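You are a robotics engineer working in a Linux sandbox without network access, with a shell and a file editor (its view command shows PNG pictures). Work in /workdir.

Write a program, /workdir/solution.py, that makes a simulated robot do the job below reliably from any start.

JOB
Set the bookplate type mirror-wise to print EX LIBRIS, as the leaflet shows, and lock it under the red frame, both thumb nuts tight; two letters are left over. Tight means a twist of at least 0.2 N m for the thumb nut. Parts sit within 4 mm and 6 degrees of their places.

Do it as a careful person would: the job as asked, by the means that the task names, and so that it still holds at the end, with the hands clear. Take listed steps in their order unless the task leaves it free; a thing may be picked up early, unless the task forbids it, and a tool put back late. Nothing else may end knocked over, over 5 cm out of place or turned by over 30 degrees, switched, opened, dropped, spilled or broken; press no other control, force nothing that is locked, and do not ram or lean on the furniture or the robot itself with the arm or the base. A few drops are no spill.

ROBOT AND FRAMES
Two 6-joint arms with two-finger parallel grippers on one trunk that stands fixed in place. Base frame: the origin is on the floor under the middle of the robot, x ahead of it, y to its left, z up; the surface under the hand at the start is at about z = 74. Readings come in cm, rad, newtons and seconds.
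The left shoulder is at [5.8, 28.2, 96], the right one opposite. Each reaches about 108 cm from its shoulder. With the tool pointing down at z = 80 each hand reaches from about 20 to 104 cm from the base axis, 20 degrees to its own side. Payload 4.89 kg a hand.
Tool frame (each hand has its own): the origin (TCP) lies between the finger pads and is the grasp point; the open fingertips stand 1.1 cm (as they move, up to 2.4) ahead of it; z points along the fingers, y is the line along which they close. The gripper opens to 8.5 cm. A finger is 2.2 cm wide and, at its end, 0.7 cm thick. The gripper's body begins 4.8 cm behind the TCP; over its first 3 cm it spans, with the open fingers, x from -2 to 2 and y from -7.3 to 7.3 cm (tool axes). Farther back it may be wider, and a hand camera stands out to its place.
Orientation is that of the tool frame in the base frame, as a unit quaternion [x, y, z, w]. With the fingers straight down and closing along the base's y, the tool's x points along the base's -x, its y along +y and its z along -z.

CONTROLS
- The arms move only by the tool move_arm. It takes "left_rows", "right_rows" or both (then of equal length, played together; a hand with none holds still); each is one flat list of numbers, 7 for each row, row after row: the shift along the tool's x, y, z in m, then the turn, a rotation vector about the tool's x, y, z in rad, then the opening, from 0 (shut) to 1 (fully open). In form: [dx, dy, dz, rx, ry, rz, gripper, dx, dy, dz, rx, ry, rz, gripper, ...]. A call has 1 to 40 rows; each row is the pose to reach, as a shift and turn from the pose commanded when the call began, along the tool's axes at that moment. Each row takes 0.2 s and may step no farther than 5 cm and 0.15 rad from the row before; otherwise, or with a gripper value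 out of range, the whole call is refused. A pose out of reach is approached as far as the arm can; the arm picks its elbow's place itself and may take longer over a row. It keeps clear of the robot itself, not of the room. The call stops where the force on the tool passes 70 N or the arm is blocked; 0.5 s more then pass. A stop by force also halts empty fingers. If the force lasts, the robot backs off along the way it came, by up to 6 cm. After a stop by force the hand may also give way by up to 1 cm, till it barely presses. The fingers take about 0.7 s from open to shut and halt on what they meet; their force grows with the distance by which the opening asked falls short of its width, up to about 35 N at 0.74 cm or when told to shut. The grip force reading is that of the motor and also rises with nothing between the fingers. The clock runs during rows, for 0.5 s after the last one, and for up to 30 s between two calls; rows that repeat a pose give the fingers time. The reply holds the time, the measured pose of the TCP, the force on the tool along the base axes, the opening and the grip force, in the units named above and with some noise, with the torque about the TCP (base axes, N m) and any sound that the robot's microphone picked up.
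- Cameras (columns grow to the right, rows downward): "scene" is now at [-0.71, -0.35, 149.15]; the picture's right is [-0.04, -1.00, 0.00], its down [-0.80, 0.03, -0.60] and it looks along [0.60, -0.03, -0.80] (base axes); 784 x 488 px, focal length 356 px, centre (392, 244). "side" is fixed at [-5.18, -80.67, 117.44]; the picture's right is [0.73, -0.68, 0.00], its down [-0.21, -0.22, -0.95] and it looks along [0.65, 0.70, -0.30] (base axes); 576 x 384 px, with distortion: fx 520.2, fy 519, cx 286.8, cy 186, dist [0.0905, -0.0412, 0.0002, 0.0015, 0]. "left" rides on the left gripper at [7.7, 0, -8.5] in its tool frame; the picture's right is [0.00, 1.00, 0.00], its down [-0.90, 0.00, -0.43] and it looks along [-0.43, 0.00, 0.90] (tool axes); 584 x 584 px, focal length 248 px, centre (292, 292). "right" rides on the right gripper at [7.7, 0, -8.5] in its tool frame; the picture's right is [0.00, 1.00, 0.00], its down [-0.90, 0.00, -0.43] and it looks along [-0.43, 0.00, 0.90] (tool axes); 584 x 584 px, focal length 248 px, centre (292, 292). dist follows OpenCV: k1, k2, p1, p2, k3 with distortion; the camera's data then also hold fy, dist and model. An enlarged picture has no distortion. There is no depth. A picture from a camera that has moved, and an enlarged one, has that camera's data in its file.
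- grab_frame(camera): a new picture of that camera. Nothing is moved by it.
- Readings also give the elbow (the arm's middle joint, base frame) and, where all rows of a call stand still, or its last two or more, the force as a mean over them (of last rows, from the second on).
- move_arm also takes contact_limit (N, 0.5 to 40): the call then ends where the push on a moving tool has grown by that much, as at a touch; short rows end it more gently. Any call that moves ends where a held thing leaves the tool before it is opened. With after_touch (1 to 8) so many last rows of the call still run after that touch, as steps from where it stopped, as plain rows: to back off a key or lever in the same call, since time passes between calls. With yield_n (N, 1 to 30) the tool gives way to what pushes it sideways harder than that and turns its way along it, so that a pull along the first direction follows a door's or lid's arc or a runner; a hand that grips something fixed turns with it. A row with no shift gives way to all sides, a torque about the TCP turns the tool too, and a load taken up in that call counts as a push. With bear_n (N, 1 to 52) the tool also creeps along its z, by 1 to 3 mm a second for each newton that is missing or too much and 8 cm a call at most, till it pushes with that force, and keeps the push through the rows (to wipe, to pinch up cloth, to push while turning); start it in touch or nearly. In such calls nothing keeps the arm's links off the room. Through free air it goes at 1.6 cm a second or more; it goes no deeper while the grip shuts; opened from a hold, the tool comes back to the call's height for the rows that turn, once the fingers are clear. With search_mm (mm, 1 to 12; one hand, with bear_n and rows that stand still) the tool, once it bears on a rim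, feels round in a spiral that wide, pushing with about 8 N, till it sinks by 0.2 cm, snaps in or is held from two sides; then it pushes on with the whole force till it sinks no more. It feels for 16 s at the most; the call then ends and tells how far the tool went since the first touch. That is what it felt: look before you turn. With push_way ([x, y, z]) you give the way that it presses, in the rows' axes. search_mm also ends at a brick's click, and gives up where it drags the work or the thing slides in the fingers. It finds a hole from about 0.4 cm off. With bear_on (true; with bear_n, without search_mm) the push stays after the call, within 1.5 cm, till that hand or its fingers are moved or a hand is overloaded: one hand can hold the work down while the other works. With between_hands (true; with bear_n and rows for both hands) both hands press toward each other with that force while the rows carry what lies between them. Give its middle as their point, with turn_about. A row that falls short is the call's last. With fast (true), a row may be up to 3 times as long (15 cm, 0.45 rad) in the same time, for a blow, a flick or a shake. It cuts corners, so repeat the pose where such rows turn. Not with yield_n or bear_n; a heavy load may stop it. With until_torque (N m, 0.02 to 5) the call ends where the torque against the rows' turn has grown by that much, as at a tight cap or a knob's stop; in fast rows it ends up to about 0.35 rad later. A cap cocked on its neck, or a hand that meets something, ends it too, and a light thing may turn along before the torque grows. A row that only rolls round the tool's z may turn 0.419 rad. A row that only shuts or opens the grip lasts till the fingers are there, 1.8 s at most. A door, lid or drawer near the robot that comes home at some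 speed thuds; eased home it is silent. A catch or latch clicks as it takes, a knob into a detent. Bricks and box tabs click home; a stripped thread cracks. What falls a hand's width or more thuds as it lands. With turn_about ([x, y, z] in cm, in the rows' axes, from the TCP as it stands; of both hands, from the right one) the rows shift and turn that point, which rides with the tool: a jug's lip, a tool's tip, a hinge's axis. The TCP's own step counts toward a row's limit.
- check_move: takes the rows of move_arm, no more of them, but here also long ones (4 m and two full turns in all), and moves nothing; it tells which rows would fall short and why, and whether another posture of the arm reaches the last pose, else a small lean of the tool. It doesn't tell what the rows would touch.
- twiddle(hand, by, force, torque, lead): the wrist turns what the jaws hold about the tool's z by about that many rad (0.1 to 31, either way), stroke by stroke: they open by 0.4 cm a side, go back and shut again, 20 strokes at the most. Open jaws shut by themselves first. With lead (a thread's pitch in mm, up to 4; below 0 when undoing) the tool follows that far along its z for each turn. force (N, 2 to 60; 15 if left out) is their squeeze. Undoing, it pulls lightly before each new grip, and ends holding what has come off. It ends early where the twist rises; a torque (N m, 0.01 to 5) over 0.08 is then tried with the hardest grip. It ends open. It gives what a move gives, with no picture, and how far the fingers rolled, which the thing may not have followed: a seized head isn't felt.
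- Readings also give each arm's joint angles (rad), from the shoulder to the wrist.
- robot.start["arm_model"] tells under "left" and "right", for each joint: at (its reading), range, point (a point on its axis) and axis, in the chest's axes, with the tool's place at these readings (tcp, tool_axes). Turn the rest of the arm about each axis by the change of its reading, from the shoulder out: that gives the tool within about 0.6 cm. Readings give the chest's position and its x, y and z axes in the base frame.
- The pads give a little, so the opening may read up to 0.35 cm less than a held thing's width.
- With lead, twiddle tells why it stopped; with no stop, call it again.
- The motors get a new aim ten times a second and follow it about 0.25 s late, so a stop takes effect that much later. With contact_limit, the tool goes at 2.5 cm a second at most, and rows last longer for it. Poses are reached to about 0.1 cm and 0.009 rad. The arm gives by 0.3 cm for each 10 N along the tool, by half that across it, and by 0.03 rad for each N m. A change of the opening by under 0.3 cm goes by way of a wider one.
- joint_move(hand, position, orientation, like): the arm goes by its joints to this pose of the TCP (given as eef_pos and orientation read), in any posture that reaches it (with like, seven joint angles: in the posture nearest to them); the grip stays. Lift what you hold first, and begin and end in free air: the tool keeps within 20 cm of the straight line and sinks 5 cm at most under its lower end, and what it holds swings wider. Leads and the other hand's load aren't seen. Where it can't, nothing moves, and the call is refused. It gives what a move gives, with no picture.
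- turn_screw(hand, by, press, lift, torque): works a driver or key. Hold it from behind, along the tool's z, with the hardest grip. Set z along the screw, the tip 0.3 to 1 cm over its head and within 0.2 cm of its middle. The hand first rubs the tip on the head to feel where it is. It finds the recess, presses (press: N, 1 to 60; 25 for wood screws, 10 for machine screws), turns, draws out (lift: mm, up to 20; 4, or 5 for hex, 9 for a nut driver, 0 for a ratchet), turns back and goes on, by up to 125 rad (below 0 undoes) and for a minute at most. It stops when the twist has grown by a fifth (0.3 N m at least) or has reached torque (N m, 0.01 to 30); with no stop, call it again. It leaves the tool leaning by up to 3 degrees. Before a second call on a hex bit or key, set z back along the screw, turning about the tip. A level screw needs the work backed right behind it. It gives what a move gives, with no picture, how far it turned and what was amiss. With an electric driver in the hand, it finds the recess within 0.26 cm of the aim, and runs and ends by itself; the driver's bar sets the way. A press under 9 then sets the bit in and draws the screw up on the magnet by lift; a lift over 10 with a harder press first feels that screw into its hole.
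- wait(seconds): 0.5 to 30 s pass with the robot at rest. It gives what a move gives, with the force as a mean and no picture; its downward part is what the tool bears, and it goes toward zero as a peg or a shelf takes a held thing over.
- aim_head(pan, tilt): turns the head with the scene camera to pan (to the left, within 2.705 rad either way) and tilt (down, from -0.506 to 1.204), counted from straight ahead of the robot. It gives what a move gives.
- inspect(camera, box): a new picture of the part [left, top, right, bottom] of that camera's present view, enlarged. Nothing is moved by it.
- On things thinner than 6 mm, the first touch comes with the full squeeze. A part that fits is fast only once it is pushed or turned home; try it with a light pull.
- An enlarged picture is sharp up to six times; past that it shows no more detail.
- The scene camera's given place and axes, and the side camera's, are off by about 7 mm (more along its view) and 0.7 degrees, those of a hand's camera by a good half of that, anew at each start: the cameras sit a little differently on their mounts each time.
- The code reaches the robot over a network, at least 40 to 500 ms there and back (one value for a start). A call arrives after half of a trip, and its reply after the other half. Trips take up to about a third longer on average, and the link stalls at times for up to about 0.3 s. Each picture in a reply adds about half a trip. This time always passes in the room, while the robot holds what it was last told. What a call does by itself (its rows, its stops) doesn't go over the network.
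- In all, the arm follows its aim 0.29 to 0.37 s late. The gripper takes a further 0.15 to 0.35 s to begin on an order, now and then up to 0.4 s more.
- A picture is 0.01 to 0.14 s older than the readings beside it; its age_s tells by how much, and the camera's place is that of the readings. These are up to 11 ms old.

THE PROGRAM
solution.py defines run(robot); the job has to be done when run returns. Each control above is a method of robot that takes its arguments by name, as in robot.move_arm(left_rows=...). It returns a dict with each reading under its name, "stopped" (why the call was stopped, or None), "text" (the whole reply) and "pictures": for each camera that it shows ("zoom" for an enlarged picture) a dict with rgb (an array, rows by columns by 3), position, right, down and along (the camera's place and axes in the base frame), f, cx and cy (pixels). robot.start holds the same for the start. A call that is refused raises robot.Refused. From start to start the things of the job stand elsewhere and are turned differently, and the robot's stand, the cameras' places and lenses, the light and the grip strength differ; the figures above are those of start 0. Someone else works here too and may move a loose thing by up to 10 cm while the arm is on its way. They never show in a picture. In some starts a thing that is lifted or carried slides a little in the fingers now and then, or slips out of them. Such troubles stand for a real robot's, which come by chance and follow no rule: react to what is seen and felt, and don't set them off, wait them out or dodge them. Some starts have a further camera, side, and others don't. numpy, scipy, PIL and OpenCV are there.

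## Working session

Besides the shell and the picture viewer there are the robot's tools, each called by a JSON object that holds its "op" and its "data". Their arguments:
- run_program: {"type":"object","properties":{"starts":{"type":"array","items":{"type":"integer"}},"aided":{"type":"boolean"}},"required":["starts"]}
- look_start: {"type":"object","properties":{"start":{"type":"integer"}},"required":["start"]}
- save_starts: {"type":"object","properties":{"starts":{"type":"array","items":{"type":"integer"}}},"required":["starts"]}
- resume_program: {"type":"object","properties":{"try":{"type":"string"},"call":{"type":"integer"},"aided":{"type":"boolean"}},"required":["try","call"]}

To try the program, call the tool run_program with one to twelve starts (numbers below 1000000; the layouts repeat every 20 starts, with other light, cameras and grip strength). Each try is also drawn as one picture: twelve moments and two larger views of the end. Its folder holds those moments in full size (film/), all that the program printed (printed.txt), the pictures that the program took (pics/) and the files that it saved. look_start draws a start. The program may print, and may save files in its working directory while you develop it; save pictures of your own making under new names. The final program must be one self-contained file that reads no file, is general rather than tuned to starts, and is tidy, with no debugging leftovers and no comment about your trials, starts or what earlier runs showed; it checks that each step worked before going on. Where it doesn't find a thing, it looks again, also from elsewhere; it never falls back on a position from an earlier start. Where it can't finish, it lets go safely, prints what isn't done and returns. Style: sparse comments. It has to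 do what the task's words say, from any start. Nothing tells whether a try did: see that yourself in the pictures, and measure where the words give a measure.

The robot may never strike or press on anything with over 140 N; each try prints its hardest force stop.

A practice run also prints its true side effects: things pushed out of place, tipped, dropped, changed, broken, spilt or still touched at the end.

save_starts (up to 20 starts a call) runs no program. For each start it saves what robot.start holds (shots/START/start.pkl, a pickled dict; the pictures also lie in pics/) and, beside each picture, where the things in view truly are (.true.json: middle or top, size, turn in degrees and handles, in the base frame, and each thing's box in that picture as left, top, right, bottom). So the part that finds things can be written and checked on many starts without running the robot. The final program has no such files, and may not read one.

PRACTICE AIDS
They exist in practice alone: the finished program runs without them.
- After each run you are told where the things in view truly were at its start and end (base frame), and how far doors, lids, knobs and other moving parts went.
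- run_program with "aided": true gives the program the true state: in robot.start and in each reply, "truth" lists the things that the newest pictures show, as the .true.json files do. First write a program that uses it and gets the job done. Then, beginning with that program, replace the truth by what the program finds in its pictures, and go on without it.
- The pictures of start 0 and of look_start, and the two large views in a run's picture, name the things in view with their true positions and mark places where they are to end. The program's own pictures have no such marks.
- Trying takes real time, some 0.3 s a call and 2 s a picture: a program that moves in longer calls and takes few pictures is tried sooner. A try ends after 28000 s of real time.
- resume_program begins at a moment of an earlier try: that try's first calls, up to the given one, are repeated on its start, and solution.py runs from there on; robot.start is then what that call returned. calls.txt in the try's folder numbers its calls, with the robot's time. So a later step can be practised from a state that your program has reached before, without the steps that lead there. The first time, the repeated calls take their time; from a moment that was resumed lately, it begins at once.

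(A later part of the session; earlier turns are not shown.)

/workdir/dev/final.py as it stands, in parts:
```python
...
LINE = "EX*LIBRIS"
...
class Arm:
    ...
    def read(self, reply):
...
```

{"op": "run_program", "data": {"starts": [124,125,126,127,128,129,130,131,132,133,134,135]}}

```text
start 124: the program ran to its end; ended at 1243 s after 460 calls; force stops 0; side effects: none; picture: runs/025_start124/film.png
truly, at the start (base frame, cm): type bed middle [62.4, -8.9, 76.6], turned -102.0 degrees; letter e block middle [70.7, 19.8, 75.4], turned -42.0 degrees; letter x block middle [75.3, 20.3, 75.4], turned -5.0 degrees; star block middle [36.4, 35.3, 75.4], turned -119.0 degrees; letter l block middle [54.1, 41.8, 75.4], turned 72.0 degrees; letter i block middle [73.6, 29.6, 75.4], turned 87.0 degrees; letter b block middle [47.0, 26.9, 75.4], turned 3.0 degrees; letter r block middle [51.8, 20.6, 75.4], turned 62.0 degrees; letter i block middle [53.0, 5.7, 75.4], turned 147.0 degrees; letter s block middle [41.2, 7.6, 75.4], turned -43.0 degrees; locking frame middle [64.5, -36.0, 76.3], turned -90.0 degrees; thumb nut middle [49.0, -14.6, 74.7], turned -6.0 degrees; thumb nut middle [52.7, -49.1, 75.3], turned -53.0 degrees; letter f block middle [58.0, 24.3, 76.2], turned -90.0 degrees; letter p block middle [65.0, 26.6, 76.2], turned -90.0 degrees; type board middle [61.5, 22.0, 74.5], turned -90.0 degrees
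truly, at the end (base frame, cm): type bed middle [62.2, -8.9, 76.6], turned -102.0 degrees; letter e block middle [60.8, -15.5, 76.8], turned -102.0 degrees; letter x block middle [61.2, -13.6, 76.8], turned -102.0 degrees; star block middle [61.6, -11.9, 76.8], turned 78.0 degrees; letter l block middle [61.9, -10.4, 76.8], turned -102.0 degrees; letter i block middle [63.3, -4.0, 76.8], turned 78.0 degrees; letter b block middle [62.5, -7.5, 76.8], turned -102.0 degrees; letter r block middle [63.0, -5.6, 76.8], turned -102.0 degrees; letter i block middle [62.2, -9.0, 76.8], turned 78.0 degrees; letter s block middle [63.6, -2.5, 76.8], turned -102.0 degrees; locking frame middle [62.2, -9.0, 77.6], turned 78.0 degrees; thumb nut middle [60.2, -18.6, 78.7], turned -34.0 degrees; thumb nut middle [64.3, 0.8, 78.7], turned -81.0 degrees
Looking again: a part slipped out of the fingers
The forme is set and locked.

start 125: the program ran to its end; ended at 1268 s after 467 calls; force stops 0; side effects: none; picture: runs/025_start125/film.png
truly, at the start (base frame, cm): type bed middle [57.0, -3.1, 76.6], turned -16.0 degrees; letter e block middle [49.5, 41.2, 75.4], turned -11.0 degrees; letter x block middle [47.3, 13.9, 75.4], turned 33.0 degrees; star block middle [70.6, 15.4, 75.3], turned 99.0 degrees; letter l block middle [74.8, 31.1, 75.4], turned -38.0 degrees; letter i block middle [47.7, 7.7, 75.4], turned -62.0 degrees; letter b block middle [61.6, 45.1, 75.4], turned 60.0 degrees; letter r block middle [47.9, 35.2, 75.4], turned -148.0 degrees; letter i block middle [54.6, 5.0, 74.6], turned -103.0 degrees; letter s block middle [65.8, -14.7, 75.4], turned -31.0 degrees; locking frame middle [65.4, -37.1, 76.3], turned -87.0 degrees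; thumb nut middle [58.6, -16.0, 74.7], turned -113.0 degrees; thumb nut middle [51.6, -34.7, 74.7], turned 49.0 degrees; letter p block middle [65.0, 26.6, 76.2], turned -90.0 degrees; letter f block middle [58.0, 24.3, 76.2], turned -90.0 degrees; type board middle [61.5, 22.0, 74.5], turned -90.0 degrees
truly, at the end (base frame, cm): type bed middle [57.0, -3.2, 76.6], turned -16.0 degrees; letter e block middle [63.4, -5.0, 76.8], turned -16.0 degrees; letter x block middle [61.6, -4.5, 76.8], turned -16.0 degrees; star block middle [59.9, -4.0, 76.8], turned 164.0 degrees; letter l block middle [58.4, -3.6, 76.8], turned -16.0 degrees; letter i block middle [57.0, -3.2, 76.8], turned -16.0 degrees; letter b block middle [55.5, -2.8, 76.8], turned -16.0 degrees; letter r block middle [53.7, -2.3, 76.8], turned -16.0 degrees; letter i block middle [52.1, -1.8, 76.8], turned -16.0 degrees; letter s block middle [50.7, -1.4, 76.8], turned -16.0 degrees; locking frame middle [56.9, -3.3, 77.6], turned -16.0 degrees; thumb nut middle [66.5, -5.9, 78.7], turned -145.0 degrees; thumb nut middle [47.5, -0.5, 78.7], turned 73.0 degrees
The forme is set and locked.

start 126: the program ran to its end; ended at 1145 s after 452 calls; force stops 0; side effects: none; picture: runs/025_start126/film.png
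truly, at the start (base frame, cm): type bed middle [59.6, -8.7, 76.6], turned 153.0 degrees; letter e block middle [58.1, 18.6, 75.4], turned -179.0 degrees; letter x block middle [77.0, 11.1, 75.0], turned 19.0 degrees; star block middle [64.2, 36.1, 75.4], turned -45.0 degrees; letter l block middle [77.3, 31.4, 75.4], turned 86.0 degrees; letter i block middle [67.3, 29.6, 76.2], turned -17.0 degrees; letter b block middle [58.0, 24.4, 75.4], turned 106.0 degrees; letter r block middle [69.2, 37.9, 75.4], turned 14.0 degrees; letter i block middle [56.9, 4.4, 75.4], turned 91.0 degrees; letter s block middle [60.0, -24.6, 75.4], turned 162.0 degrees; locking frame middle [70.9, -41.4, 76.3], turned -96.0 degrees; thumb nut middle [53.3, -41.9, 74.7], turned -119.0 degrees; thumb nut middle [57.2, -33.2, 74.7], turned -142.0 degrees; letter p block middle [70.6, 21.9, 76.2], turned -88.0 degrees; letter f block middle [63.7, 19.3, 76.2], turned -88.0 degrees; type board middle [67.3, 17.1, 74.5], turned -88.0 degrees
truly, at the end (base frame, cm): type bed middle [59.5, -8.7, 76.6], turned 153.0 degrees; letter e block middle [65.5, -11.7, 76.8], turned -27.0 degrees; letter x block middle [63.8, -10.9, 76.8], turned -27.0 degrees; star block middle [62.2, -10.0, 76.8], turned -27.0 degrees; letter l block middle [60.8, -9.3, 76.8], turned -27.0 degrees; letter i block middle [55.0, -6.4, 76.8], turned -27.0 degrees; letter b block middle [58.2, -8.0, 76.8], turned -27.0 degrees; letter r block middle [56.4, -7.1, 76.8], turned -27.0 degrees; letter i block middle [59.6, -8.7, 76.8], turned 153.0 degrees; letter s block middle [53.7, -5.7, 76.8], turned 153.0 degrees; locking frame middle [59.4, -8.6, 77.6], turned -27.0 degrees; thumb nut middle [50.7, -4.2, 78.7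], turned -98.0 degrees; thumb nut middle [68.4, -13.1, 78.7], turned -167.0 degrees
The forme is set and locked.

start 127: the program ran to its end; ended at 1167 s after 401 calls; force stops 0; side effects: none; picture: runs/025_start127/film.png
truly, at the start (base frame, cm): type bed middle [73.4, -10.0, 76.6], turned -164.0 degrees; letter e block middle [73.7, 9.2, 75.4], turned -87.0 degrees; letter x block middle [68.6, 37.3, 75.4], turned -17.0 degrees; star block middle [60.3, 19.5, 75.4], turned 38.0 degrees; letter l block middle [66.8, 42.9, 75.4], turned 102.0 degrees; letter i block middle [76.8, 36.5, 76.2], turned -92.0 degrees; letter b block middle [59.9, 31.3, 75.4], turned 157.0 degrees; letter r block middle [89.7, 30.1, 75.4], turned -2.0 degrees; letter i block middle [87.6, 34.8, 75.4], turned -96.0 degrees; letter s block middle [78.4, 1.6, 75.4], turned 84.0 degrees; locking frame middle [77.4, -31.6, 76.3], turned -87.0 degrees; thumb nut middle [64.3, 4.4, 74.7], turned 162.0 degrees; thumb nut middle [69.1, -40.8, 75.5], turned 141.0 degrees; letter f block middle [73.0, 29.3, 76.2], turned -90.0 degrees; letter p block middle [80.0, 31.6, 76.2], turned -90.0 degrees; type board middle [76.5, 27.0, 74.5], turned -90.0 degrees
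truly, at the end (base frame, cm): type bed middle [73.4, -10.0, 76.6], turned -164.0 degrees; letter e block middle [66.9, -11.8, 76.8], turned -164.0 degrees; letter x block middle [68.7, -11.2, 76.8], turned 16.0 degrees; star block middle [70.4, -10.8, 76.8], turned 16.0 degrees; letter l block middle [71.9, -10.3, 76.8], turned -164.0 degrees; letter i block middle [78.2, -8.6, 76.8], turned -164.0 degrees; letter b block middle [74.8, -9.5, 76.8], turned -164.0 degrees; letter r block middle [76.7, -9.0, 76.8], turned -164.0 degrees; letter i block middle [73.3, -10.0, 76.8], turned -164.0 degrees; letter s block middle [79.6, -8.2, 76.8], turned -164.0 degrees; locking frame middle [73.3, -10.0, 77.6], turned 16.0 degrees; thumb nut middle [63.8, -12.6, 78.7], turned 127.0 degrees; thumb nut middle [82.9, -7.3, 78.7], turned 144.0 degrees
The forme is set and locked.

start 128: the program ran to its end; ended at 1196 s after 394 calls; force stops 0; side effects: none; picture: runs/025_start128/film.png
truly, at the start (base frame, cm): type bed middle [52.7, 10.4, 76.6], turned 178.0 degrees; letter e block middle [77.9, 39.1, 75.4], turned -15.0 degrees; letter x block middle [53.8, 54.0, 75.4], turned -45.0 degrees; star block middle [78.8, 48.6, 75.4], turned 6.0 degrees; letter l block middle [73.9, 18.5, 75.4], turned -76.0 degrees; letter i block middle [68.4, 15.6, 75.4], turned -99.0 degrees; letter b block middle [55.7, 48.0, 75.4], turned 149.0 degrees; letter r block middle [74.6, 31.6, 75.4], turned -176.0 degrees; letter i block middle [73.8, 21.8, 75.8], turned 39.0 degrees; letter s block middle [71.9, 7.8, 75.4], turned 96.0 degrees; locking frame middle [66.8, -20.6, 76.3], turned -77.0 degrees; thumb nut middle [57.6, -0.8, 74.7], turned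 -132.0 degrees; thumb nut middle [80.3, -17.4, 74.7], turned 23.0 degrees; letter f block middle [63.0, 39.3, 76.2], turned -90.0 degrees; letter p block middle [70.0, 41.6, 76.2], turned -90.0 degrees; type board middle [66.5, 37.0, 74.5], turned -90.0 degrees
truly, at the end (base frame, cm): type bed middle [52.7, 10.3, 76.6], turned 178.0 degrees; letter e block middle [59.4, 10.1, 76.8], turned -2.0 degrees; letter x block middle [57.5, 10.1, 76.8], turned -2.0 degrees; star block middle [55.7, 10.2, 76.8], turned -2.0 degrees; letter l block middle [54.1, 10.3, 76.8], turned -2.0 degrees; letter i block middle [52.7, 10.3, 76.8], turned -2.0 degrees; letter b block middle [51.2, 10.4, 76.8], turned -2.0 degrees; letter r block middle [49.2, 10.4, 76.8], turned -2.0 degrees; letter i block middle [47.6, 10.5, 76.8], turned -2.0 degrees; letter s block middle [46.1, 10.6, 76.8], turned 178.0 degrees; locking frame middle [52.6, 10.3, 77.6], turned -2.0 degrees; thumb nut middle [62.6, 10.0, 78.7], turned -157.0 degrees; thumb nut middle [42.8, 10.7, 78.7], turned 53.0 degrees; letter f block middle [63.0, 39.3, 76.2], turned -90.0 degrees
The forme is set and locked.

start 129: the program ran to its end; ended at 1132 s after 395 calls; force stops 0; side effects: none; picture: runs/025_start129/film.png
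truly, at the start (base frame, cm): type bed middle [59.5, -12.0, 76.6], turned -126.0 degrees; letter e block middle [52.3, 4.8, 75.4], turned 38.0 degrees; letter x block middle [62.8, 3.4, 75.4], turned -163.0 degrees; star block middle [75.0, 27.9, 76.3], turned -133.0 degrees; letter l block middle [75.4, 37.8, 75.4], turned -135.0 degrees; letter i block middle [82.5, 34.6, 75.4], turned 0.0 degrees; letter b block middle [61.6, 19.4, 75.4], turned -72.0 degrees; letter r block middle [59.7, 31.9, 75.4], turned -134.0 degrees; letter i block middle [82.3, 25.3, 75.4], turned -91.0 degrees; letter s block middle [79.0, -9.0, 75.4], turned -57.0 degrees; locking frame middle [73.1, -40.5, 76.3], turned -82.0 degrees; thumb nut middle [73.0, -15.1, 74.7], turned -27.0 degrees; thumb nut middle [47.9, -29.7, 74.7], turned 170.0 degrees; letter f block middle [68.0, 19.3, 76.2], turned -90.0 degrees; letter p block middle [75.0, 21.6, 76.2], turned -90.0 degrees; type board middle [71.5, 17.0, 74.5], turned -90.0 degrees
truly, at the end (base frame, cm): type bed middle [59.4, -11.9, 76.6], turned -126.0 degrees; letter e block middle [55.5, -17.4, 76.8], turned -126.0 degrees; letter x block middle [56.6, -15.9, 76.8], turned 54.0 degrees; star block middle [57.7, -14.4, 76.8], turned 54.0 degrees; letter l block middle [58.6, -13.1, 76.8], turned -126.0 degrees; letter i block middle [62.4, -7.9, 76.8], turned 54.0 degrees; letter b block middle [60.3, -10.7, 76.8], turned -126.0 degrees; letter r block middle [61.5, -9.2, 76.8], turned -126.0 degrees; letter i block middle [59.4, -12.0, 76.8], turned -126.0 degrees; letter s block middle [63.3, -6.6, 76.8], turned 54.0 degrees; locking frame middle [59.5, -12.0, 77.6], turned 54.0 degrees; thumb nut middle [53.6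, -19.9, 78.7], turned -43.0 degrees; thumb nut middle [65.2, -3.9, 78.7], turned 149.0 degrees
The forme is set and locked.

start 130: the program ran to its end; ended at 1136 s after 404 calls; force stops 0; side effects: none; picture: runs/025_start130/film.png
truly, at the start (base frame, cm): type bed middle [61.9, -15.6, 76.6], turned -102.0 degrees; letter e block middle [42.2, -1.4, 75.4], turned -59.0 degrees; letter x block middle [43.8, 25.8, 75.4], turned -179.0 degrees; star block middle [73.2, 14.4, 75.4], turned -17.0 degrees; letter l block middle [75.5, 20.3, 75.4], turned 75.0 degrees; letter i block middle [82.4, 27.1, 75.4], turned 89.0 degrees; letter b block middle [42.6, 17.2, 75.4], turned 146.0 degrees; letter r block middle [45.7, 38.6, 75.4], turned -93.0 degrees; letter i block middle [49.1, 19.4, 75.4], turned 54.0 degrees; letter s block middle [49.3, -20.9, 75.4], turned 9.0 degrees; locking frame middle [65.9, -43.2, 76.3], turned -85.0 degrees; thumb nut middle [51.0, -33.4, 74.7], turned -35.0 degrees; thumb nut middle [43.8, -12.8, 74.7], turned -61.0 degrees; letter f block middle [58.0, 19.3, 76.2], turned -90.0 degrees; type board middle [61.5, 17.0, 74.5], turned -90.0 degrees; letter p block middle [65.0, 21.6, 76.2], turned -90.0 degrees
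truly, at the end (base frame, cm): type bed middle [61.8, -15.6, 76.6], turned -102.0 degrees; letter e block middle [60.3, -22.1, 76.8], turned -102.0 degrees; letter x block middle [60.8, -20.3, 76.8], turned 78.0 degrees; star block middle [61.2, -18.5, 76.8], turned -102.0 degrees; letter l block middle [61.5, -17.0, 76.8], turned -102.0 degrees; letter i block middle [62.9, -10.7, 76.8], turned -102.0 degrees; letter b block middle [62.1, -14.1, 76.8], turned -102.0 degrees; letter r block middle [62.5, -12.2, 76.8], turned -102.0 degrees; letter i block middle [61.8, -15.7, 76.8], turned -102.0 degrees; letter s block middle [63.2, -9.2, 76.8], turned -102.0 degrees; locking frame middle [61.8, -15.6, 77.6], turned 78.0 degrees; thumb nut middle [63.9, -5.9, 78.7], turned -35.0 degrees; thumb nut middle [59.6, -25.2, 78.7], turned -91.0 degrees; frame rest middle [62.9, -43.5, 75.0], turned -85.0 degrees
The forme is set and locked.

start 131: the program ran to its end; ended at 1260 s after 443 calls; force stops 0; side effects: none; picture: runs/025_start131/film.png
truly, at the start (base frame, cm): type bed middle [59.1, 8.0, 76.6], turned -103.0 degrees; letter e block middle [52.7, 60.2, 75.4], turned 117.0 degrees; letter x block middle [71.6, 42.4, 75.4], turned -172.0 degrees; star block middle [47.5, 17.7, 75.4], turned 105.0 degrees; letter l block middle [66.7, 52.7, 75.8], turned 35.0 degrees; letter i block middle [44.1, 34.7, 75.4], turned -64.0 degrees; letter b block middle [52.0, 30.4, 75.4], turned 23.0 degrees; letter r block middle [73.4, 33.8, 75.4], turned 159.0 degrees; letter i block middle [71.1, 48.4, 75.4], turned -129.0 degrees; letter s block middle [41.0, 25.9, 75.4], turned -62.0 degrees; locking frame middle [62.4, -25.1,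 76.3], turned -95.0 degrees; thumb nut middle [49.2, 3.9, 74.7], turned 144.0 degrees; thumb nut middle [72.5, -24.2, 74.7], turned -170.0 degrees; letter f block middle [58.0, 39.3, 76.2], turned -90.0 degrees; letter p block middle [65.0, 41.6, 76.2], turned -90.0 degrees; type board middle [61.5, 37.0, 74.5], turned -90.0 degrees
truly, at the end (base frame, cm): type bed middle [59.0, 8.0, 76.6], turned -104.0 degrees; letter e block middle [57.5, 1.5, 76.8], turned -103.0 degrees; letter x block middle [57.9, 3.3, 76.8], turned 77.0 degrees; star block middle [58.3, 5.1, 76.8], turned 77.0 degrees; letter l block middle [58.7, 6.6, 76.8], turned -103.0 degrees; letter i block middle [59.0, 8.0, 76.8], turned -103.0 degrees; letter b block middle [59.3, 9.5, 76.8], turned -103.0 degrees; letter r block middle [59.8, 11.4, 76.8], turned -103.0 degrees; letter i block middle [60.2, 12.9, 76.8], turned 77.0 degrees; letter s block middle [60.5, 14.4, 76.8], turned -103.0 degrees; locking frame middle [59.0, 8.0, 77.6], turned -103.0 degrees; thumb nut middle [56.7, -1.6, 78.7], turned 99.0 degrees; thumb nut middle [61.3, 17.7, 78.7], turned -166.0 degrees; letter f block middle [58.0, 39.3, 76.2], turned -90.0 degrees; letter p block middle [65.0, 41.6, 76.2], turned -90.0 degrees
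Looking again: a part is not where it was
The forme is set and locked.

start 132: the program ran to its end; ended at 1183 s after 485 calls; force stops 0; side effects: none; picture: runs/025_start132/film.png
truly, at the start (base frame, cm): type bed middle [58.3, -1.3, 76.6], turned 94.0 degrees; letter e block middle [70.2, 2.9, 75.4], turned -20.0 degrees; letter x block middle [62.7, 23.6, 75.0], turned 11.0 degrees; star block middle [61.6, 29.3, 75.4], turned 65.0 degrees; letter l block middle [83.5, 19.6, 75.4], turned -73.0 degrees; letter i block middle [56.6, 39.9, 75.4], turned -14.0 degrees; letter b block middle [65.8, 37.6, 75.8], turned -6.0 degrees; letter r block middle [68.3, 43.8, 75.4], turned 52.0 degrees; letter i block middle [84.2, 28.5, 75.4], turned -6.0 degrees; letter s block middle [74.0, 39.4, 75.3], turned -174.0 degrees; locking frame middle [73.5, -36.1, 76.3], turned -94.0 degrees; thumb nut middle [84.6, -39.7, 74.7], turned -34.0 degrees; thumb nut middle [54.3, -20.2, 74.7], turned -133.0 degrees; letter f block middle [68.0, 24.3, 76.2], turned -90.0 degrees; bookplate leaflet middle [92.5, -5.7, 87.3], turned -85.0 degrees; letter p block middle [75.0, 26.6, 76.2], turned -90.0 degrees
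truly, at the end (base frame, cm): type bed middle [58.2, -1.3, 76.6], turned 94.0 degrees; letter e block middle [58.6, -8.0, 76.8], turned -86.0 degrees; letter x block middle [58.5, -6.1, 76.8], turned -86.0 degrees; star block middle [58.4, -4.3, 76.8], turned -86.0 degrees; letter l block middle [58.3, -2.8, 76.8], turned -86.0 degrees; letter i block middle [57.9, 3.7, 76.8], turned -86.0 degrees; letter b block middle [58.2, 0.2, 76.8], turned -86.0 degrees; letter r block middle [58.0, 2.1, 76.8], turned -86.0 degrees; letter i block middle [58.2, -1.4, 76.8], turned -86.0 degrees; letter s block middle [57.8, 5.3, 76.8], turned -87.0 degrees; locking frame middle [58.3, -1.4, 77.6], turned 94.0 degrees; thumb nut middle [57.6, 8.6, 78.7], turned -18.0 degrees; thumb nut middle [58.8, -11.2, 78.7], turned -174.0 degrees
Looking again: a part slipped out of the fingers
The forme is set and locked.

start 133: the program ran to its end; ended at 1061 s after 422 calls; force stops 0; side effects: none; picture: runs/025_start133/film.png
truly, at the start (base frame, cm): type bed middle [60.9, 0.2, 76.6], turned 84.0 degrees; letter e block middle [69.1, 51.8, 75.4], turned 105.0 degrees; letter x block middle [57.6, 15.8, 75.4], turned -83.0 degrees; star block middle [48.7, 43.4, 75.4], turned 180.0 degrees; letter l block middle [62.7, 47.4, 75.4], turned 95.0 degrees; letter i block middle [80.3, 38.5, 75.4], turned 69.0 degrees; letter b block middle [59.1, 32.4, 75.3], turned 93.0 degrees; letter r block middle [79.6, 29.1, 75.4], turned -171.0 degrees; letter i block middle [58.2, 20.9, 75.4], turned -72.0 degrees; letter s block middle [68.9, 4.5, 75.4], turned 125.0 degrees; locking frame middle [66.5, -29.2, 76.3], turned -75.0 degrees; thumb nut middle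 [78.6, -24.3, 74.7], turned 52.0 degrees; thumb nut middle [71.4, -11.8, 74.7], turned 30.0 degrees; letter f block middle [65.0, 30.1, 76.2], turned -88.0 degrees; letter p block middle [71.9, 32.6, 76.2], turned -88.0 degrees; type board middle [68.5, 27.9, 74.5], turned -88.0 degrees
truly, at the end (base frame, cm): type bed middle [60.8, 0.2, 76.6], turned 84.0 degrees; letter e block middle [60.1, -6.4, 76.8], turned -96.0 degrees; letter x block middle [60.3, -4.5, 76.8], turned -96.0 degrees; star block middle [60.5, -2.8, 76.8], turned 84.0 degrees; letter l block middle [60.7, -1.2, 76.8], turned -96.0 degrees; letter i block middle [61.4, 5.3, 76.8], turned -96.0 degrees; letter b block middle [61.0, 1.7, 76.8], turned -96.0 degrees; letter r block middle [61.2, 3.7, 76.8], turned -96.0 degrees; letter i block middle [60.8, 0.2, 76.8], turned -96.0 degrees; letter s block middle [61.5, 6.7, 76.8], turned 84.0 degrees; locking frame middle [60.8, 0.3, 77.6], turned 84.0 degrees; thumb nut middle [61.9, 10.1, 78.7], turned 39.0 degrees; thumb nut middle [59.8, -9.6, 78.7], turned 17.0 degrees
The forme is set and locked.

start 134: the program ran to its end; ended at 1197 s after 450 calls; force stops 0; side effects: none; picture: runs/025_start134/film.png
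truly, at the start (base frame, cm): type bed middle [57.5, -3.0, 76.6], turned -90.0 degrees; letter e block middle [43.7, -0.6, 75.4], turned -179.0 degrees; letter x block middle [49.5, 4.3, 75.4], turned 147.0 degrees; star block middle [70.6, 26.1, 74.7], turned -23.0 degrees; letter l block middle [73.9, 25.5, 75.4], turned 112.0 degrees; letter i block middle [64.5, 8.5, 75.4], turned -103.0 degrees; letter b block middle [47.3, 21.7, 75.4], turned -45.0 degrees; letter r block middle [76.7, 38.2, 75.4], turned -132.0 degrees; letter i block middle [71.0, 38.5, 75.4], turned 29.0 degrees; letter s block middle [66.0, -3.1, 75.4], turned -30.0 degrees; locking frame middle [61.9, -30.4, 76.3], turned -91.0 degrees; thumb nut middle [65.4, -11.6, 74.7], turned -14.0 degrees; thumb nut middle [55.6, -41.6, 75.5], turned -20.0 degrees; letter f block middle [57.2, 30.1, 76.2], turned -88.0 degrees; type board middle [60.8, 27.9, 74.5], turned -88.0 degrees; letter p block middle [64.1, 32.6, 76.2], turned -88.0 degrees
truly, at the end (base frame, cm): type bed middle [57.4, -3.0, 76.6], turned -90.0 degrees; letter e block middle [57.4, -9.7, 76.8], turned -90.0 degrees; letter x block middle [57.4, -7.8, 76.8], turned 90.0 degrees; star block middle [57.4, -6.0, 76.8], turned -90.0 degrees; letter l block middle [57.4, -4.4, 76.8], turned -90.0 degrees; letter i block middle [57.4, -3.0, 76.8], turned 90.0 degrees; letter b block middle [57.4, -1.5, 76.8], turned -90.0 degrees; letter r block middle [57.4, 0.5, 76.8], turned -90.0 degrees; letter i block middle [57.4, 2.1, 76.8], turned -90.0 degrees; letter s block middle [57.4, 3.6, 76.8], turned -90.0 degrees; locking frame middle [57.3, -2.9, 77.6], turned 90.0 degrees; thumb nut middle [57.4, -12.9, 78.7], turned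 -22.0 degrees; thumb nut middle [57.4, 6.9, 78.7], turned 1.0 degrees
The forme is set and locked.

start 135: the program ran to its end; ended at 1091 s after 402 calls; force stops 0; side effects: none; picture: runs/025_start135/film.png
truly, at the start (base frame, cm): type bed middle [53.9, -11.5, 76.6], turned -3.0 degrees; letter e block middle [49.1, 15.1, 75.4], turned 101.0 degrees; letter x block middle [63.5, 50.1, 75.4], turned -150.0 degrees; star block middle [68.4, 5.6, 75.4], turned -96.0 degrees; letter l block middle [48.5, 37.6, 75.4], turned -8.0 degrees; letter i block middle [71.0, 21.2, 75.4], turned -124.0 degrees; letter b block middle [52.5, 19.7, 75.4], turned -94.0 degrees; letter r block middle [48.7, 7.8, 75.4], turned -24.0 degrees; letter i block middle [46.7, 44.9, 75.4], turned 146.0 degrees; letter s block middle [72.3, 26.8, 75.4], turned -29.0 degrees; locking frame middle [62.7, -33.8, 76.3], turned -87.0 degrees; thumb nut middle [51.4, -2.5, 74.7], turned -82.0 degrees; thumb nut middle [41.3, -32.1, 74.7], turned -120.0 degrees; letter f block middle [58.0, 29.3, 76.2], turned -90.0 degrees; type board middle [61.5, 27.0, 74.5], turned -90.0 degrees; letter p block middle [65.0, 31.6, 76.2], turned -90.0 degrees
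truly, at the end (base frame, cm): type bed middle [53.9, -11.5, 76.6], turned -2.0 degrees; letter e block middle [60.6, -11.8, 76.8], turned -3.0 degrees; letter x block middle [58.7, -11.7, 76.8], turned 178.0 degrees; star block middle [56.9, -11.6, 76.8], turned -2.0 degrees; letter l block middle [55.4, -11.6, 76.8], turned -2.0 degrees; letter i block middle [54.0, -11.5, 76.8], turned 178.0 degrees; letter b block middle [52.4, -11.4, 76.8], turned -2.0 degrees; letter r block middle [50.5, -11.4, 76.8], turned -2.0 degrees; letter i block middle [48.9, -11.3, 76.8], turned 178.0 degrees; letter s block middle [47.4, -11.2, 76.8], turned -2.0 degrees; locking frame middle [53.9, -11.5, 77.6], turned -3.0 degrees; thumb nut middle [63.8, -12.0, 78.7], turned -116.0 degrees; thumb nut middle [44.0, -11.1, 78.7], turned -115.0 degrees
The forme is set and locked.
```

```bash
cd /workdir; cat > dev/judge.py <<'E'
import sys, numpy as np
W=dict(e=1.7,x=2.1,t=1.5,l=1.6,i=1.2,b=1.9,r=2.0,s=1.8); LINE='extlibris'
NAMES=['bed','e','x','t','l','i','b','r','i','s','frame','nut','nut']
for row in sys.stdin.read().strip().split('\n'):
    n,*v=row.split(); v=np.array(v,float).reshape(-1,4); bed=v[0]
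    a=np.radians(bed[3]); u=np.array([np.cos(a),np.sin(a)]); yaw=bed[3]
    if (v[1,:2]-bed[:2])@u<0: u=-u; yaw+=180
    w=np.array([-u[1],u[0]]); loc=np.c_[(v[:,:2]-bed[:2])@u,(v[:,:2]-bed[:2])@w]
    order=sorted(range(1,10),key=lambda k:-loc[k,0]); word=''.join(NAMES[k] for k in order)
    want=[7.5-sum(W[c] for c in LINE[:j])-W[LINE[j]]/2 for j in range(9)]
    d=max(np.hypot(loc[k,0]-x,loc[k,1]) for k,x in zip(order,want))
    per=lambda k:180 if NAMES[k] in('x','t','i','s','frame') else 360
    ang=max(abs((v[k,3]-yaw+per(k)/2)%per(k)-per(k)/2) for k in range(1,11))
    print(n,word,'letters off %.1f mm'%(10*d),'frame %.1f mm'%(10*np.hypot(*loc[10])),'nuts %.1f mm'%(10*max(np.hypot(abs(loc[k,0])-9.9,loc[k,1]) for k in(11,12))),'turn %d deg'%ang,'z',sorted(set(v[1:,2].tolist())))
E
python dev/judge.py <<'E'
124 62.2 -8.9 76.6 -102 60.8 -15.5 76.8 -102 61.2 -13.6 76.8 -102 61.6 -11.9 76.8 78 61.9 -10.4 76.8 -102 63.3 -4.0 76.8 78 62.5 -7.5 76.8 -102 63.0 -5.6 76.8 -102 62.2 -9.0 76.8 78 63.6 -2.5 76.8 -102 62.2 -9.0 77.6 78 60.2 -18.6 78.7 0 64.3 0.8 78.7 0
125 57.0 -3.2 76.6 -16 63.4 -5.0 76.8 -16 61.6 -4.5 76.8 -16 59.9 -4.0 76.8 164 58.4 -3.6 76.8 -16 57.0 -3.2 76.8 -16 55.5 -2.8 76.8 -16 53.7 -2.3 76.8 -16 52.1 -1.8 76.8 -16 50.7 -1.4 76.8 -16 56.9 -3.3 77.6 -16 66.5 -5.9 78.7 0 47.5 -0.5 78.7 0
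126 59.5 -8.7 76.6 153 65.5 -11.7 76.8 -27 63.8 -10.9 76.8 -27 62.2 -10.0 76.8 -27 60.8 -9.3 76.8 -27 55.0 -6.4 76.8 -27 58.2 -8.0 76.8 -27 56.4 -7.1 76.8 -27 59.6 -8.7 76.8 153 53.7 -5.7 76.8 153 59.4 -8.6 77.6 -27 50.7 -4.2 78.7 0 68.4 -13.1 78.7 0
127 73.4 -10.0 76.6 -164 66.9 -11.8 76.8 -164 68.7 -11.2 76.8 16 70.4 -10.8 76.8 16 71.9 -10.3 76.8 -164 78.2 -8.6 76.8 -164 74.8 -9.5 76.8 -164 76.7 -9.0 76.8 -164 73.3 -10.0 76.8 -164 79.6 -8.2 76.8 -164 73.3 -10.0 77.6 16 63.8 -12.6 78.7 0 82.9 -7.3 78.7 0
128 52.7 10.3 76.6 178 59.4 10.1 76.8 -2 57.5 10.1 76.8 -2 55.7 10.2 76.8 -2 54.1 10.3 76.8 -2 52.7 10.3 76.8 -2 51.2 10.4 76.8 -2 49.2 10.4 76.8 -2 47.6 10.5 76.8 -2 46.1 10.6 76.8 178 52.6 10.3 77.6 -2 62.6 10.0 78.7 0 42.8 10.7 78.7 0
129 59.4 -11.9 76.6 -126 55.5 -17.4 76.8 -126 56.6 -15.9 76.8 54 57.7 -14.4 76.8 54 58.6 -13.1 76.8 -126 62.4 -7.9 76.8 54 60.3 -10.7 76.8 -126 61.5 -9.2 76.8 -126 59.4 -12.0 76.8 -126 63.3 -6.6 76.8 54 59.5 -12.0 77.6 54 53.6 -19.9 78.7 0 65.2 -3.9 78.7 0
130 61.8 -15.6 76.6 -102 60.3 -22.1 76.8 -102 60.8 -20.3 76.8 78 61.2 -18.5 76.8 -102 61.5 -17.0 76.8 -102 62.9 -10.7 76.8 -102 62.1 -14.1 76.8 -102 62.5 -12.2 76.8 -102 61.8 -15.7 76.8 -102 63.2 -9.2 76.8 -102 61.8 -15.6 77.6 78 63.9 -5.9 78.7 0 59.6 -25.2 78.7 0
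131 59.0 8.0 76.6 -104 57.5 1.5 76.8 -103 57.9 3.3 76.8 77 58.3 5.1 76.8 77 58.7 6.6 76.8 -103 59.0 8.0 76.8 -103 59.3 9.5 76.8 -103 59.8 11.4 76.8 -103 60.2 12.9 76.8 77 60.5 14.4 76.8 -103 59.0 8.0 77.6 -103 56.7 -1.6 78.7 0 61.3 17.7 78.7 0
132 58.2 -1.3 76.6 94 58.6 -8.0 76.8 -86 58.5 -6.1 76.8 -86 58.4 -4.3 76.8 -86 58.3 -2.8 76.8 -86 57.9 3.7 76.8 -86 58.2 0.2 76.8 -86 58.0 2.1 76.8 -86 58.2 -1.4 76.8 -86 57.8 5.3 76.8 -87 58.3 -1.4 77.6 94 57.6 8.6 78.7 0 58.8 -11.2 78.7 0
133 60.8 0.2 76.6 84 60.1 -6.4 76.8 -96 60.3 -4.5 76.8 -96 60.5 -2.8 76.8 84 60.7 -1.2 76.8 -96 61.4 5.3 76.8 -96 61.0 1.7 76.8 -96 61.2 3.7 76.8 -96 60.8 0.2 76.8 -96 61.5 6.7 76.8 84 60.8 0.3 77.6 84 61.9 10.1 78.7 0 59.8 -9.6 78.7 0
134 57.4 -3.0 76.6 -90 57.4 -9.7 76.8 -90 57.4 -7.8 76.8 90 57.4 -6.0 76.8 -90 57.4 -4.4 76.8 -90 57.4 -3.0 76.8 90 57.4 -1.5 76.8 -90 57.4 0.5 76.8 -90 57.4 2.1 76.8 -90 57.4 3.6 76.8 -90 57.3 -2.9 77.6 90 57.4 -12.9 78.7 0 57.4 6.9 78.7 0
135 53.9 -11.5 76.6 -2 60.6 -11.8 76.8 -3 58.7 -11.7 76.8 178 56.9 -11.6 76.8 -2 55.4 -11.6 76.8 -2 54.0 -11.5 76.8 178 52.4 -11.4 76.8 -2 50.5 -11.4 76.8 -2 48.9 -11.3 76.8 178 47.4 -11.2 76.8 -2 53.9 -11.5 77.6 -3 63.8 -12.0 78.7 0 44.0 -11.1 78.7 0
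E
ls runs/025_start134/pics | tail -8
```

```text
124 extlibris letters off 1.4 mm frame 1.0 mm nuts 0.6 mm turn 0 deg z [76.8, 77.6, 78.7]
125 extlibris letters off 0.9 mm frame 1.4 mm nuts 0.3 mm turn 0 deg z [76.8, 77.6, 78.7]
126 extlibris letters off 1.0 mm frame 1.4 mm nuts 1.2 mm turn 0 deg z [76.8, 77.6, 78.7]
127 extlibris letters off 1.8 mm frame 1.0 mm nuts 1.5 mm turn 0 deg z [76.8, 77.6, 78.7]
128 extlibris letters off 0.7 mm frame 1.0 mm nuts 0.5 mm turn 0 deg z [76.8, 77.6, 78.7]
129 extlibris letters off 1.6 mm frame 1.4 mm nuts 0.2 mm turn 0 deg z [76.8, 77.6, 78.7]
130 extlibris letters off 1.2 mm frame 0.0 mm nuts 1.6 mm turn 0 deg z [76.8, 77.6, 78.7]
131 extlibris letters off 1.2 mm frame 0.0 mm nuts 1.3 mm turn 1 deg z [76.8, 77.6, 78.7]
132 extlibris letters off 1.2 mm frame 1.4 mm nuts 0.9 mm turn 1 deg z [76.8, 77.6, 78.7]
133 extlibris letters off 0.7 mm frame 1.0 mm nuts 0.8 mm turn 0 deg z [76.8, 77.6, 78.7]
134 extlibris letters off 0.5 mm frame 1.4 mm nuts 0.0 mm turn 0 deg z [76.8, 77.6, 78.7]
135 extlibris letters off 1.2 mm frame 0.0 mm nuts 1.5 mm turn 1 deg z [76.8, 77.6, 78.7]
464_zoom.json
464_zoom.png
472_zoom.json
472_zoom.png
473_right.json
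473_right.png
500_right.json
500_right.png
```

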